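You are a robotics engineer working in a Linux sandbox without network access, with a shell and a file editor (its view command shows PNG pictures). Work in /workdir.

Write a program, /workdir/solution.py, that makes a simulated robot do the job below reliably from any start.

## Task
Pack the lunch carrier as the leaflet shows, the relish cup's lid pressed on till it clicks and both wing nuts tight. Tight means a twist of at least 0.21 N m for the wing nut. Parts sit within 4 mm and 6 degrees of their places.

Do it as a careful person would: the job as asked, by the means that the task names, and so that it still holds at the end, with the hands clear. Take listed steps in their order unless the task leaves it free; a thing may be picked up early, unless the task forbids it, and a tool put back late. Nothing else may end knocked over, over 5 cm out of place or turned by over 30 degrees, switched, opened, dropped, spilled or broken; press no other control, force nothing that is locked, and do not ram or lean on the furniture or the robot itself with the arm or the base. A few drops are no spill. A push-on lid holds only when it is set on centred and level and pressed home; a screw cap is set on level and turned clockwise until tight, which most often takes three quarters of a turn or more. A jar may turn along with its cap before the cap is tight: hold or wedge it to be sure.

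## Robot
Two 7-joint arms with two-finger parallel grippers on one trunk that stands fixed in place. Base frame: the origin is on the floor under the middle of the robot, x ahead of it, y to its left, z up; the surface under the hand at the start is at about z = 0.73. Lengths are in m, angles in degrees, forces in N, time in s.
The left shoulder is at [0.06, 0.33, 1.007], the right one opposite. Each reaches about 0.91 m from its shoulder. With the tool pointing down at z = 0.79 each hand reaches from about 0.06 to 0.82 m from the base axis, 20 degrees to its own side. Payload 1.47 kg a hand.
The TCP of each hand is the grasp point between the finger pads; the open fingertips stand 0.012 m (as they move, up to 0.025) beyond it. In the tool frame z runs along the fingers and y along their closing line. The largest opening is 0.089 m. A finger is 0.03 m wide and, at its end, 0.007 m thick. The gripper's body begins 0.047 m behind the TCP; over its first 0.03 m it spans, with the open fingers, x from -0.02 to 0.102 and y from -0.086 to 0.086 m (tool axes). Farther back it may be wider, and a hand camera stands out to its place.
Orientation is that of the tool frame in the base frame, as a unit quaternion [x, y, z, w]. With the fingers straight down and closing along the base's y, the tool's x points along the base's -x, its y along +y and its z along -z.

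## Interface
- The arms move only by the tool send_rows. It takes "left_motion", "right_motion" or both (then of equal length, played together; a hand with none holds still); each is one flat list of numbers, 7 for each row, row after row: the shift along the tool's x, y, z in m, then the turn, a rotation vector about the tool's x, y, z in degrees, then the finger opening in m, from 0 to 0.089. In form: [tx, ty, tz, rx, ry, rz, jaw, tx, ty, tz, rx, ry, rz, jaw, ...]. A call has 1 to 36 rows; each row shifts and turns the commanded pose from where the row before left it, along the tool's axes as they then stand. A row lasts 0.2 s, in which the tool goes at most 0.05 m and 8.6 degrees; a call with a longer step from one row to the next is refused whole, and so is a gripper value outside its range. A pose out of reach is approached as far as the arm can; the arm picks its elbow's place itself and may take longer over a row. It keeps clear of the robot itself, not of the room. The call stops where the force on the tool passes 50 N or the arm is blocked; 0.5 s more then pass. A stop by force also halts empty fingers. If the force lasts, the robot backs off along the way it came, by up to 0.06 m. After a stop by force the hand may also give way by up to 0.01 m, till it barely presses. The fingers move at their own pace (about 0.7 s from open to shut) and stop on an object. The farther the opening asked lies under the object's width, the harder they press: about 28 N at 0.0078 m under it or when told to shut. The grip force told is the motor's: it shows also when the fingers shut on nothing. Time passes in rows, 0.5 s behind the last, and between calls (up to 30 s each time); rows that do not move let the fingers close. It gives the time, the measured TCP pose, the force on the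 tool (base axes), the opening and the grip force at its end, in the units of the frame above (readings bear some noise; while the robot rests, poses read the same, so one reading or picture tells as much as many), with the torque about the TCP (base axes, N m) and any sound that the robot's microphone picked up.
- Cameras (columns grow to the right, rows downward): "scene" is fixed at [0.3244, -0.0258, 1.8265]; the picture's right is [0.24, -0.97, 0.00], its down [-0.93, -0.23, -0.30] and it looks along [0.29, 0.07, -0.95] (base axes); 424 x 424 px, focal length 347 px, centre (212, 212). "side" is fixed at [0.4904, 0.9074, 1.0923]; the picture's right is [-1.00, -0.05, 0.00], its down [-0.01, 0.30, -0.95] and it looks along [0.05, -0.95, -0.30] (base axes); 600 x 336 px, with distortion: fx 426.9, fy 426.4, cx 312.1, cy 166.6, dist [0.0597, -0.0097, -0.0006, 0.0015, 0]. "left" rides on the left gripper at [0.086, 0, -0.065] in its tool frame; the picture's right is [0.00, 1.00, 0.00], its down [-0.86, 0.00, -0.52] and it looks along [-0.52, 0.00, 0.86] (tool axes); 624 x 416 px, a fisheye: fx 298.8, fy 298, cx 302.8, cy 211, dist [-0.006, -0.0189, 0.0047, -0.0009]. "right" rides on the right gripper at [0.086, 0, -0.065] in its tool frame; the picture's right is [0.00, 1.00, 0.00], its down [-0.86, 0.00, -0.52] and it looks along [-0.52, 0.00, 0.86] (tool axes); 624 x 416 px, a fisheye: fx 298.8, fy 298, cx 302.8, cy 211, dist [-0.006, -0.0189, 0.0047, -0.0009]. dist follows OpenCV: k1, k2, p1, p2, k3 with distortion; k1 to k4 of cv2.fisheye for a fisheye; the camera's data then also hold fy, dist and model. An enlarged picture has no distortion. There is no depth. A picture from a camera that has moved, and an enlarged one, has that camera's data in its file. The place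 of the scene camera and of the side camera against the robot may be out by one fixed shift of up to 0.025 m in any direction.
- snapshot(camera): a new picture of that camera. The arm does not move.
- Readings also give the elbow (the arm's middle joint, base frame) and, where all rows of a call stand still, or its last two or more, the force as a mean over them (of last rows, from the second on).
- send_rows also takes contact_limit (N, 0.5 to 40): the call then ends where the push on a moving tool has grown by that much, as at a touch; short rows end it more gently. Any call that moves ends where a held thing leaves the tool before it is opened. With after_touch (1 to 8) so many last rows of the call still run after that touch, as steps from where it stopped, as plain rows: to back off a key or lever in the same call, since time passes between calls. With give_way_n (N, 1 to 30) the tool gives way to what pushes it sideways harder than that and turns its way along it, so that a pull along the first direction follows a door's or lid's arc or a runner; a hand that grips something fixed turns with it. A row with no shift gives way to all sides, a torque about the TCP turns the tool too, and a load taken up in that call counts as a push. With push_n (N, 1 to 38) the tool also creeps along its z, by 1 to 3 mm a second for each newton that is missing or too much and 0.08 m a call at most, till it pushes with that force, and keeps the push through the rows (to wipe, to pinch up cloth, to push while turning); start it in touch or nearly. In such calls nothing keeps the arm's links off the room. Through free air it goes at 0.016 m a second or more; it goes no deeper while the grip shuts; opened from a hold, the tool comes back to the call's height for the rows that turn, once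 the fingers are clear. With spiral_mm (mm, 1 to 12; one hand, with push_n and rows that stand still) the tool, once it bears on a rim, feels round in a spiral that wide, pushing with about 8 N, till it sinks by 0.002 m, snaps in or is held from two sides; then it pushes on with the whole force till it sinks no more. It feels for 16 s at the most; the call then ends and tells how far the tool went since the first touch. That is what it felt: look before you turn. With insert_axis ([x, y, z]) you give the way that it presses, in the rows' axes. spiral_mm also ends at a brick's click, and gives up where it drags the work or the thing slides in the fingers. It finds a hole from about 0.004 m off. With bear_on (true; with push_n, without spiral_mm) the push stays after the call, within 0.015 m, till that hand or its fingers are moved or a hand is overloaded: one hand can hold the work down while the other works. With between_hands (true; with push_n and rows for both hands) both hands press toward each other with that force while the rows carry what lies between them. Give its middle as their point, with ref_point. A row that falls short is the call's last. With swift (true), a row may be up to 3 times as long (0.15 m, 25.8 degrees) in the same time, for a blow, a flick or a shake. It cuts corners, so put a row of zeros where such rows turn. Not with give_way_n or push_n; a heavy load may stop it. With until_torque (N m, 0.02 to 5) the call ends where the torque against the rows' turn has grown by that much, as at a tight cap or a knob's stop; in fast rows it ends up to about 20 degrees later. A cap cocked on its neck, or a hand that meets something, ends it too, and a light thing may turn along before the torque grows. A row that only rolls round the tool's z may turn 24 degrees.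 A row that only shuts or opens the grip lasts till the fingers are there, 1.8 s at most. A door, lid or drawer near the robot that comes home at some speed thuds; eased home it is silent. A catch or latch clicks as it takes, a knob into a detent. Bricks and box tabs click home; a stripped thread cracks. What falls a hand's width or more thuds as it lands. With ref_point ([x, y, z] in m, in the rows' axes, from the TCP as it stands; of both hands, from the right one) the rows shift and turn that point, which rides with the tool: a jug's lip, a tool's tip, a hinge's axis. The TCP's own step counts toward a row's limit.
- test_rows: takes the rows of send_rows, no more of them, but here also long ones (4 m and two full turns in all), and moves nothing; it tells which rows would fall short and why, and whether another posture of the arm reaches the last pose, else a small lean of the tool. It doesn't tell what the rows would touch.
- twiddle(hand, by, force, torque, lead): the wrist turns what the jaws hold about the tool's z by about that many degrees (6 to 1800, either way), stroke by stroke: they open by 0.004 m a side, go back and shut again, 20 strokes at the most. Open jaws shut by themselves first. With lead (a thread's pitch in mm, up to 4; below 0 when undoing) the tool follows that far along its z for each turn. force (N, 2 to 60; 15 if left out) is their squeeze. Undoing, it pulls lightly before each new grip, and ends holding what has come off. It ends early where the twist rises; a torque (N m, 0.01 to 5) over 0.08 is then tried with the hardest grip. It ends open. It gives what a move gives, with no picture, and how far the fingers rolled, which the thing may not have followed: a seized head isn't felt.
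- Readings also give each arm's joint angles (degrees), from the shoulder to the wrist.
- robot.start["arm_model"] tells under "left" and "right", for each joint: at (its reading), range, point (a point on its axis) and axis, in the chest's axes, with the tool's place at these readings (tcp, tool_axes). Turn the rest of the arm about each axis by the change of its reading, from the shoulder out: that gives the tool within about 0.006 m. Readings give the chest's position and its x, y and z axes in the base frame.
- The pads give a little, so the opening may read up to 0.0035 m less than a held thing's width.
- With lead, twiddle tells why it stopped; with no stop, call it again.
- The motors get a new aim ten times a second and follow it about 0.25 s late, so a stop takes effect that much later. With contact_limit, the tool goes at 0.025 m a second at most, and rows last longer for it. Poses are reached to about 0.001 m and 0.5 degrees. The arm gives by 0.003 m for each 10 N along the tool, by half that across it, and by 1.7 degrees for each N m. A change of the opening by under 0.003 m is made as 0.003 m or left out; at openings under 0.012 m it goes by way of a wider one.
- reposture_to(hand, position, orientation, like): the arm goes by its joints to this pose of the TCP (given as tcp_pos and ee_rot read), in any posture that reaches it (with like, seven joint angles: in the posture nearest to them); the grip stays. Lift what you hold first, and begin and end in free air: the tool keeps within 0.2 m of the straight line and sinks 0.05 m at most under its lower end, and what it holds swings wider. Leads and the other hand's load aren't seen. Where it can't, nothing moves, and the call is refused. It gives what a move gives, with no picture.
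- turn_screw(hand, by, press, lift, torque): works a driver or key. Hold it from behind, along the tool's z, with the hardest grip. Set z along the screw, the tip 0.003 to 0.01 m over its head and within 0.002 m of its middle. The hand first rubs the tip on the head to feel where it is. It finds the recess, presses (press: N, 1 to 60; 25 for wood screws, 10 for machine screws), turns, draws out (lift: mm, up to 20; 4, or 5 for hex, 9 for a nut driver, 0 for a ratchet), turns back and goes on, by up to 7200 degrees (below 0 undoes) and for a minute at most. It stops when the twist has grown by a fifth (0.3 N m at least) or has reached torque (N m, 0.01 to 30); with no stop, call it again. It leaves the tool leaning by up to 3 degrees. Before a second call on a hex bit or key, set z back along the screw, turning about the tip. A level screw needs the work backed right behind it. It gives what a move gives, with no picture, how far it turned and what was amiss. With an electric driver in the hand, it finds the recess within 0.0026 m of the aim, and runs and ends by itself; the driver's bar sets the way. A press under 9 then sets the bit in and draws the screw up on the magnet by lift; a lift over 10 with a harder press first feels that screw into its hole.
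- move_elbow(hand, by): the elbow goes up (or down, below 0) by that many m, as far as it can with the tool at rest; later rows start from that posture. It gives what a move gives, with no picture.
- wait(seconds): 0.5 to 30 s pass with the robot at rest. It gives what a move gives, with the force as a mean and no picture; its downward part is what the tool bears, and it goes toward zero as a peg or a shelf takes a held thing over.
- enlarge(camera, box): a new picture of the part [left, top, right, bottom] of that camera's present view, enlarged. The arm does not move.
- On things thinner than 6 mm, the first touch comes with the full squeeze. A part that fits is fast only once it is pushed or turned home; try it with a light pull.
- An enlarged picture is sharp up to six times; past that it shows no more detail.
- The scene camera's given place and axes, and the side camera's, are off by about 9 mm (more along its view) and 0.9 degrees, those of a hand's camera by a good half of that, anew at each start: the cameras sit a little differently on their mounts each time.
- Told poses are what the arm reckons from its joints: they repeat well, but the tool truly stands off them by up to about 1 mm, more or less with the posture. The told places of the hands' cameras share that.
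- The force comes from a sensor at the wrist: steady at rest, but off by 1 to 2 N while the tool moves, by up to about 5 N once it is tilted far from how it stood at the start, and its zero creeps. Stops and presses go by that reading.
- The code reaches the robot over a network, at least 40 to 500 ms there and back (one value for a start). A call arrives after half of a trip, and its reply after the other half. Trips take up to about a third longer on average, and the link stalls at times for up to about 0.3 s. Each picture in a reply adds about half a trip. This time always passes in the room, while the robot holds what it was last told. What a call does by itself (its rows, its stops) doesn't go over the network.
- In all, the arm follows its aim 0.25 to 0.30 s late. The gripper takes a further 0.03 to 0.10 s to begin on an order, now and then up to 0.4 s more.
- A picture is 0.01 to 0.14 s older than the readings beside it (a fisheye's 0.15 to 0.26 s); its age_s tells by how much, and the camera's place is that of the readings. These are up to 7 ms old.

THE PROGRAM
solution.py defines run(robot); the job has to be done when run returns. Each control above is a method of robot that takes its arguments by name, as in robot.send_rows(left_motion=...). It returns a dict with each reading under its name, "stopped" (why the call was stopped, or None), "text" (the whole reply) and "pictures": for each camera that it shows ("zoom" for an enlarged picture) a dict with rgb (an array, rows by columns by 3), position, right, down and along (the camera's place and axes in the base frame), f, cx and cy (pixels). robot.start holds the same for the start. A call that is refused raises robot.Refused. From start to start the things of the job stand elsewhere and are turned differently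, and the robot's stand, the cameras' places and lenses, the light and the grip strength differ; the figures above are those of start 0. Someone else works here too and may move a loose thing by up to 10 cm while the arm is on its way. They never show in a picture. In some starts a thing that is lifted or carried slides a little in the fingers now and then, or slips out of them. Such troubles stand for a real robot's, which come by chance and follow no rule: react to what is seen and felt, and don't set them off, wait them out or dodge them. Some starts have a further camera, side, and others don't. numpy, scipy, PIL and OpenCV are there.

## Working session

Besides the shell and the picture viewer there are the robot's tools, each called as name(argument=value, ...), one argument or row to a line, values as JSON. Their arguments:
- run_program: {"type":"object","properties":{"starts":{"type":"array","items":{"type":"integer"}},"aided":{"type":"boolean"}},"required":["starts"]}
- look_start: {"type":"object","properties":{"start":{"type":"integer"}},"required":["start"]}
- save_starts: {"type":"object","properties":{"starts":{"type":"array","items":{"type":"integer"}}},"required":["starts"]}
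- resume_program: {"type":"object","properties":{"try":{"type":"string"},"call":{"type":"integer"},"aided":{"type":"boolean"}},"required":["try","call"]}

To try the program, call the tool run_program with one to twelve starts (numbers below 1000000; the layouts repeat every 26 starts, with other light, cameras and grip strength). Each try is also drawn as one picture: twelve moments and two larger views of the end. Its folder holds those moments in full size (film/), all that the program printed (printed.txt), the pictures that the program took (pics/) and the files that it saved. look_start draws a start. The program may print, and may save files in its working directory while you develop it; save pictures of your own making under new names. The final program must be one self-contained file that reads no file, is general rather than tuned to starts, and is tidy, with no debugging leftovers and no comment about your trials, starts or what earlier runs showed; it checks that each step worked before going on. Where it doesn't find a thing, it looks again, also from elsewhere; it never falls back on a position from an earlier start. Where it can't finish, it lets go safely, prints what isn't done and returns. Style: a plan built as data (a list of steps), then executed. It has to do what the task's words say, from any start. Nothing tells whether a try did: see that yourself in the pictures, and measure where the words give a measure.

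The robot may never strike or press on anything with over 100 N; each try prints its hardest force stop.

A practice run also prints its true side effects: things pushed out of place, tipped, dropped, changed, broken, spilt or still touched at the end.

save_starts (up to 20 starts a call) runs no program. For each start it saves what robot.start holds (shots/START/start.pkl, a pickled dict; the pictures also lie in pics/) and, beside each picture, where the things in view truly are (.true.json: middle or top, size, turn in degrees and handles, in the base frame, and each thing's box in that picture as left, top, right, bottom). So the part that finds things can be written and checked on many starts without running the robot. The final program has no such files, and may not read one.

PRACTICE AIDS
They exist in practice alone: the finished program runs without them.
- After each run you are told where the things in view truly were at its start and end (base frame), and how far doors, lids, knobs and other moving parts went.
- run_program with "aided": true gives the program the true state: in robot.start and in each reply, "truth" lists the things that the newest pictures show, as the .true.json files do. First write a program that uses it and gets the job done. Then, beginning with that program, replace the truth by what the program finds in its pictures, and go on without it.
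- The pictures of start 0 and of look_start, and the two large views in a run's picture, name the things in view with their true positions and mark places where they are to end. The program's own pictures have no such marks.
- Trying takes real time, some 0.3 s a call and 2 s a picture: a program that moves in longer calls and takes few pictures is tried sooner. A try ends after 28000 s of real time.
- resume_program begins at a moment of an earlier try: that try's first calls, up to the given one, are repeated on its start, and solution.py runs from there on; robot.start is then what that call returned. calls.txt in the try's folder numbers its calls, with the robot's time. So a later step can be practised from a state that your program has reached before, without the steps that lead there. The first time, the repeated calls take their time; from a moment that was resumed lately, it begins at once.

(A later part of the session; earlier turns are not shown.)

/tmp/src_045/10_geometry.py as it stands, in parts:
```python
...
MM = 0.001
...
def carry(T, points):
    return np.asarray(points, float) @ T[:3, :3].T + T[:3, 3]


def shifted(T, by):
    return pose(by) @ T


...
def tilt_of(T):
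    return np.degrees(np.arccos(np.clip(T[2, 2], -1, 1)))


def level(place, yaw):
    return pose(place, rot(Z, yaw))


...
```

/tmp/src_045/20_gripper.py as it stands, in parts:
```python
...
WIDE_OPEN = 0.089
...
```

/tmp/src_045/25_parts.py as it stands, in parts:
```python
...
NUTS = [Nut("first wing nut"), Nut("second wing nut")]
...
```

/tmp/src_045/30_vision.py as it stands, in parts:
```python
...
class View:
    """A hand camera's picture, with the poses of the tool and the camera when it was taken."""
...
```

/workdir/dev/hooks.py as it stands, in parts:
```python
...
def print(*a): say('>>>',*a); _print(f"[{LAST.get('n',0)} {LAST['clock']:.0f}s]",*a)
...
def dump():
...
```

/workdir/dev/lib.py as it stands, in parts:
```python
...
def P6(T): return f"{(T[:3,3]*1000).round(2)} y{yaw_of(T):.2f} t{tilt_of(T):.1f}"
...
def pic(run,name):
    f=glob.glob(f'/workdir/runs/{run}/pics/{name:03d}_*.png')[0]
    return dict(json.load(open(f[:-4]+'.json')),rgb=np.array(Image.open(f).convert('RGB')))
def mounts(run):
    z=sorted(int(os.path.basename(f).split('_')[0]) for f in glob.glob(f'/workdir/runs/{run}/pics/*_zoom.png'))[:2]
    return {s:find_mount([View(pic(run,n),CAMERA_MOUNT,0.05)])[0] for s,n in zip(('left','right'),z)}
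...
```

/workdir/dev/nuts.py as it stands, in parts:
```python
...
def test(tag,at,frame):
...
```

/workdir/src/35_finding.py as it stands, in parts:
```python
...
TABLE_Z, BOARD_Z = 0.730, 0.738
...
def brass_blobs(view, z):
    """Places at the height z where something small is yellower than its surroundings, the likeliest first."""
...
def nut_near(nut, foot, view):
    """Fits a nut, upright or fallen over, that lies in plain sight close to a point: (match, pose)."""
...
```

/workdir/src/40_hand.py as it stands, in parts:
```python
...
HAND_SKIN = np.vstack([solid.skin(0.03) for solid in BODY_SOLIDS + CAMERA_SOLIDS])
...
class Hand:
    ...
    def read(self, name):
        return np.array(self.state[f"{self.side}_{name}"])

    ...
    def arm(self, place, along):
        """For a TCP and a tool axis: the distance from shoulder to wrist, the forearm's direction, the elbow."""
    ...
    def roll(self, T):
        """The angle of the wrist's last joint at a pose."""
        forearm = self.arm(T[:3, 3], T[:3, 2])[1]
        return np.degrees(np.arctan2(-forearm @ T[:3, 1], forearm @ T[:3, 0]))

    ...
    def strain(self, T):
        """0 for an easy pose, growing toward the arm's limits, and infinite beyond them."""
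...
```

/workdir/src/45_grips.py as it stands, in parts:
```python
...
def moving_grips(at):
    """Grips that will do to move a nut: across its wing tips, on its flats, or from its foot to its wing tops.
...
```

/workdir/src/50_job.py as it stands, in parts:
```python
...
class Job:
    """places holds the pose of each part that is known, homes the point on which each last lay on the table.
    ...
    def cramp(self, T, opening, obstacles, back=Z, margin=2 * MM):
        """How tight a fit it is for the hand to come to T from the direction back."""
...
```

View /tmp/ends.png

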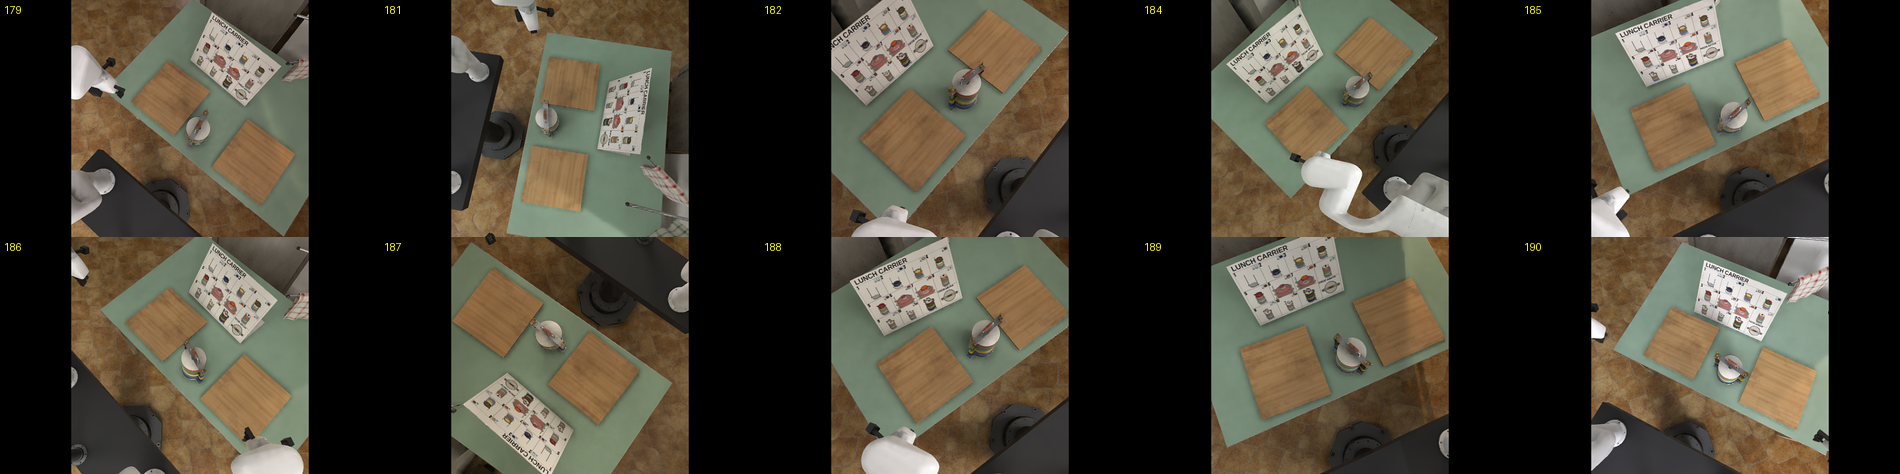

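View /tmp/m.png

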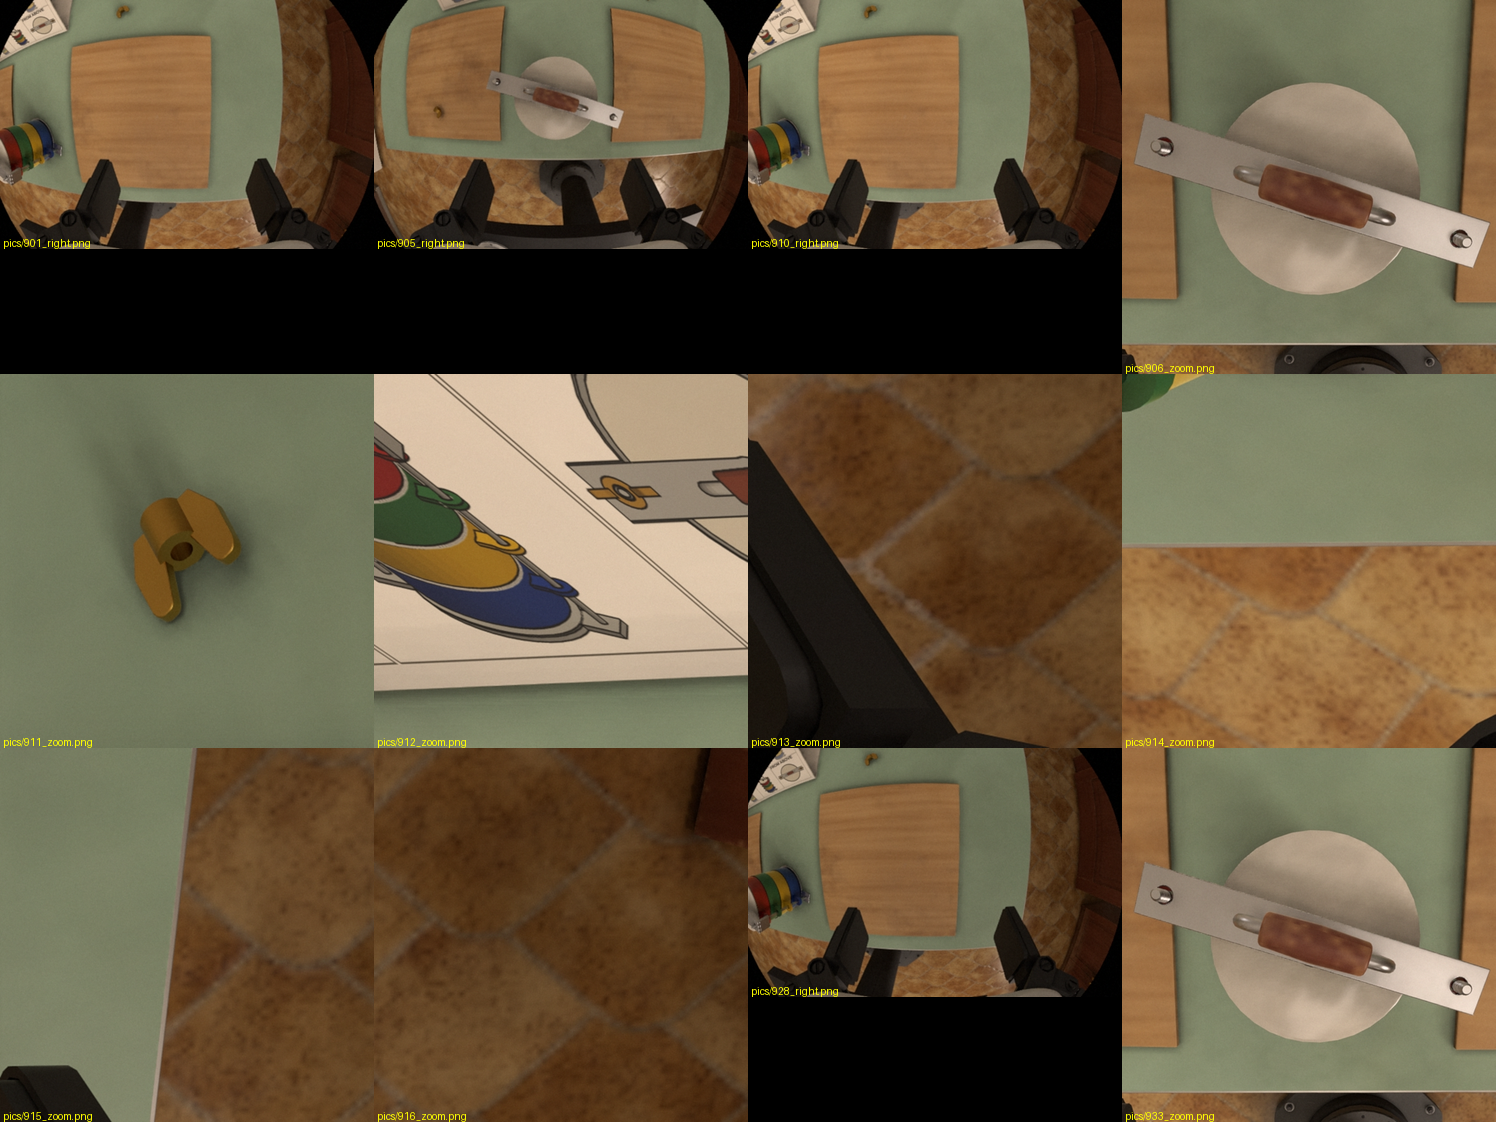

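```bash
cd /workdir; cat > /tmp/d183.py <<'E'
__name__='x'
exec(open('/workdir/dev/nuts.py').read())
run='049_start183'; M=mounts(run)
w=View(pic(run,910),M['right'],WIDE_OPEN); z=View(pic(run,911),M['right'],WIDE_OPEN)
b=brass_blobs(w,BOARD_Z)[0]; q,T=nut_near(NUTS[0],b,z); print(q,P6(T),'middle',carry(T,9*MM*Z))
frame=level((.571,.124,.73),-107)
test('183',T,frame)
job=Job(r); h=job.hands[1]
gs=moving_grips(T); print(len(gs),'grips')
rows=[]
for g in gs:
    P=T@g.at
    rows.append((h.arm(P[:3,3],P[:3,2])[0],h.strain(P),h.strain(shifted(P,.03*Z)),h.strain(shifted(P,.04*Z)),180-tilt_of(P),g.cost,h.roll(P),g.opening))
rows=np.array(rows); o=np.argsort(rows[:,0]); np.set_printoptions(precision=3); print(rows[o[:25]])
print('finite',np.isfinite(rows[:,1:4]).all(1).sum())
for k in np.where(np.isfinite(rows[:,1:4]).all(1))[0][:20]:
    P=T@gs[k].at; print(rows[k], job.cramp(P,gs[k].opening,np.zeros((0,3))), carry(P,HAND_SKIN)[:,2].min())
pickle.dump(T,open('/tmp/T183.pkl','wb'))
E
python /tmp/d183.py; grep -n "class Nut" -A24 src/25_parts.py; grep -n "def nut_near" -B12 -A22 src/35_finding.py
```

```text
0.8472876395449486 [ 872.71 -128.1   739.98] y-62.49 t90.8 middle [ 0.86 -0.13  0.74]
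183 [ 872.71 -128.1   739.98] y-62.49 t90.8 roll 18 low 733.1 | !!!!! none 1.5s
1100 grips
[[   0.639      inf      inf      inf   30.      24.212  168.914    0.044]
 [   0.639      inf    1.685    1.638   30.      24.212  -11.086    0.044]
 [   0.642      inf      inf      inf   30.      24.053   23.739    0.044]
 [   0.642      inf      inf      inf   30.      24.053 -156.261    0.044]
 [   0.65       inf      inf      inf   30.      24.192  140.723    0.044]
 [   0.65       inf      inf      inf   30.      24.192  -39.277    0.044]
 [   0.658      inf      inf      inf   30.      23.735 -130.876    0.044]
 [   0.658      inf      inf      inf   30.      23.735   49.124    0.044]
 [   0.663      inf      inf      inf   21.612   12.513   78.624    0.029]
 [   0.663      inf      inf      inf   21.612   12.513 -101.376    0.029]
 [   0.665      inf      inf      inf   22.5     22.658  171.68     0.044]
 [   0.665      inf      inf      inf   22.5     22.658   -8.32     0.044]
 [   0.667      inf      inf      inf   22.5     22.536   18.413    0.044]
 [   0.667      inf      inf      inf   22.5     22.536 -161.587    0.044]
 [   0.668      inf      inf      inf   19.062   11.772   74.404    0.029]
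 [   0.668      inf      inf      inf   19.062   11.772 -105.596    0.029]
 [   0.67       inf      inf      inf   19.062   11.371   73.725    0.029]
 [   0.67       inf      inf      inf   19.062   11.371 -106.275    0.029]
 [   0.674      inf      inf      inf   22.5     22.642  145.73     0.044]
 [   0.674      inf      inf      inf   22.5     22.642  -34.27     0.044]
 [   0.675      inf      inf      inf   30.      23.995  116.472    0.044]
 [   0.675      inf      inf      inf   30.      23.995  -63.528    0.044]
 [   0.676      inf      inf      inf   19.197   12.029   70.055    0.029]
 [   0.676      inf      inf      inf   19.197   12.029 -109.945    0.029]
 [   0.676      inf      inf      inf   37.5     25.755 -102.131    0.044]]
finite 0
161:class Nut(Shape):
162-    colour, grain, leeway = (145, 105, 35), 0.9, leeway(4, 4, 5, 10)
163-    fallen = [[pose((0, 9.5 * MM, height * MM), rot(X, tilt) @ rot(Z, roll))
164-               for height, tilt, roll in ((7, 90, -17), (7, 90, 0), (7, 90, 17), (10.2, 116, 0))]
165-              + [pose(18.7 * MM * Z, rot(X, 180))]]
166-    wing = [(4.6, 0.3), (11, 0.3), (16, 7.1), (16, 16.3), (14.3, 18.7), (10.8, 18.7), (8.3, 17.1), (4.6, 7.6)]
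167-    patch = grid([-13, -11, -9, 9, 11, 13], [0], [7, 10, 13]) * MM
168-
169-    def __init__(self, name):
170-        self.name = name
171-        self.solids = [Drum(6.85, (0.1, 8.9))] + [Plate([(s * x * 0.99, z) for x, z in self.wing], 1.75) for s in SIDES]
172-        self.fixed = np.vstack(
173-            [arc((0, 0, z), 7, 8, a, a + 130) for z in (0, 9) for a in (25, 205)]
174-            + [line((s * a[0], y, a[1]), (s * b[0], y, b[1]), n) for s in SIDES for y in (-1.88, 1.88)
175-               for a, b, n in zip(self.wing, self.wing[1:], (2, 5, 6, 1, 2, 1, 6))]
176-            + [line((s * 6.75, y, 1), (s * 6.75, y, 8), 3) for s in SIDES for y in (-1.95, 1.95)])
177-
178-    def edges(self, eye):
179-        return np.vstack([self.fixed, flanks(eye, 0, 7, (0.5, 8.5), 4)] + [arc((0, 0, z), 3.27, 12) for z in (0, 9)])
180-
181-
182-ROD, FRAME, CUP, CUP_LID, PAN_LID, HANDLE = Rod(), Frame(), Cup(), CupLid(), PanLid(), Handle()
183-NUTS = [Nut("first wing nut"), Nut("second wing nut")]
184-BLUE, YELLOW = Pan("blue pan", (40, 60, 140)), Pan("yellow pan", (215, 165, 35))
185-GREEN, RED = Pan("green pan", (60, 120, 70)), Pan("red pan", (160, 40, 35))
85-    """Places at the height z where something small is yellower than its surroundings, the likeliest first."""
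86-    points, pixels = overhead(view, z + 7 * MM)
87-    yellow = tint(sample(cv2.GaussianBlur(view.rgb, (0, 0), 0.8), pixels)) @ (0.3, 0.7, -1.0)
88-    levels = np.clip(80 * yellow + 80, 0, 255).astype(np.uint8)
89-    ground = cv2.morphologyEx(cv2.medianBlur(levels, 5), cv2.MORPH_OPEN,
90-                              cv2.getStructuringElement(cv2.MORPH_ELLIPSE, (21, 21)))
91-    scores = cv2.GaussianBlur((levels.astype(np.float32) - ground) * view.inside(pixels, 8), (0, 0), 4)
92-    blobs = [points[at] for at in peaks(scores, 30, 16) if scores[at] > 5]
93-    around = 4 * MM * grid(span(1, 1), span(1, 1), [0])
94-    return [p - 7 * MM * Z for p in blobs if 0.41 < p[0] < 0.87 and view.clear(p + around).all()]
95-
96-
97:def nut_near(nut, foot, view):
98-    """Fits a nut, upright or fallen over, that lies in plain sight close to a point: (match, pose)."""
99-    shifts = grid(span(8, 1), span(8, 1), [0]) * MM
100-    guesses = [T for rest in [UPRIGHT] + nut.fallen[0] for T in
101-               search(nut, [shifted(T, foot) for T in turned(nut, rest, 10)], shifts, view, 1.0, keep=2, points=60)]
102-    score, T = best_fit(nut, guesses, view, (2, 1.5, 1, 0.7, 0.4))
103-    return (score, T) if score and view.clear(carry(T, nut.skin)).mean() > 0.7 else NO_FIT
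104-
105-
106-def rest_near(shape, guess, view, z, rests):
107-    """Fits a part that lies about as guessed at the height z, in one of some like ways to rest: (match, pose)."""
108-    middle = carry(guess, shape.skin.mean(0))
109-    shifts = grid(span(9, 1.5), span(9, 1.5), (-8, -4, 0)) * MM
110-    poses = [level((*middle[:2], z), yaw_of(guess) + off) @ rest for off in span(6, 3) for rest in rests]
111-    return best_fit(shape, [guess] + search(shape, poses, shifts, view, 1.0, keep=6), view, (4, 3, 2, 1.2, 0.7, 0.4))
112-
113-
114-def near_fit(shape, guess, view, reach, swing=0):
115-    """Fits a part that is within reach (mm) of a guess, and turned by as many degrees or by swing: (match, pose)."""
116-    step = min(reach / 4, shape.grain)
117-    angles = span(max(reach, swing), reach / 3) if shape.period else [0]
118-    turns = [pose(guess[:3, 3], rot(Z, a) @ guess[:3, :3]) for a in angles]
119-    shifts = grid(span(reach, step), span(reach, step), [0]) * MM
```

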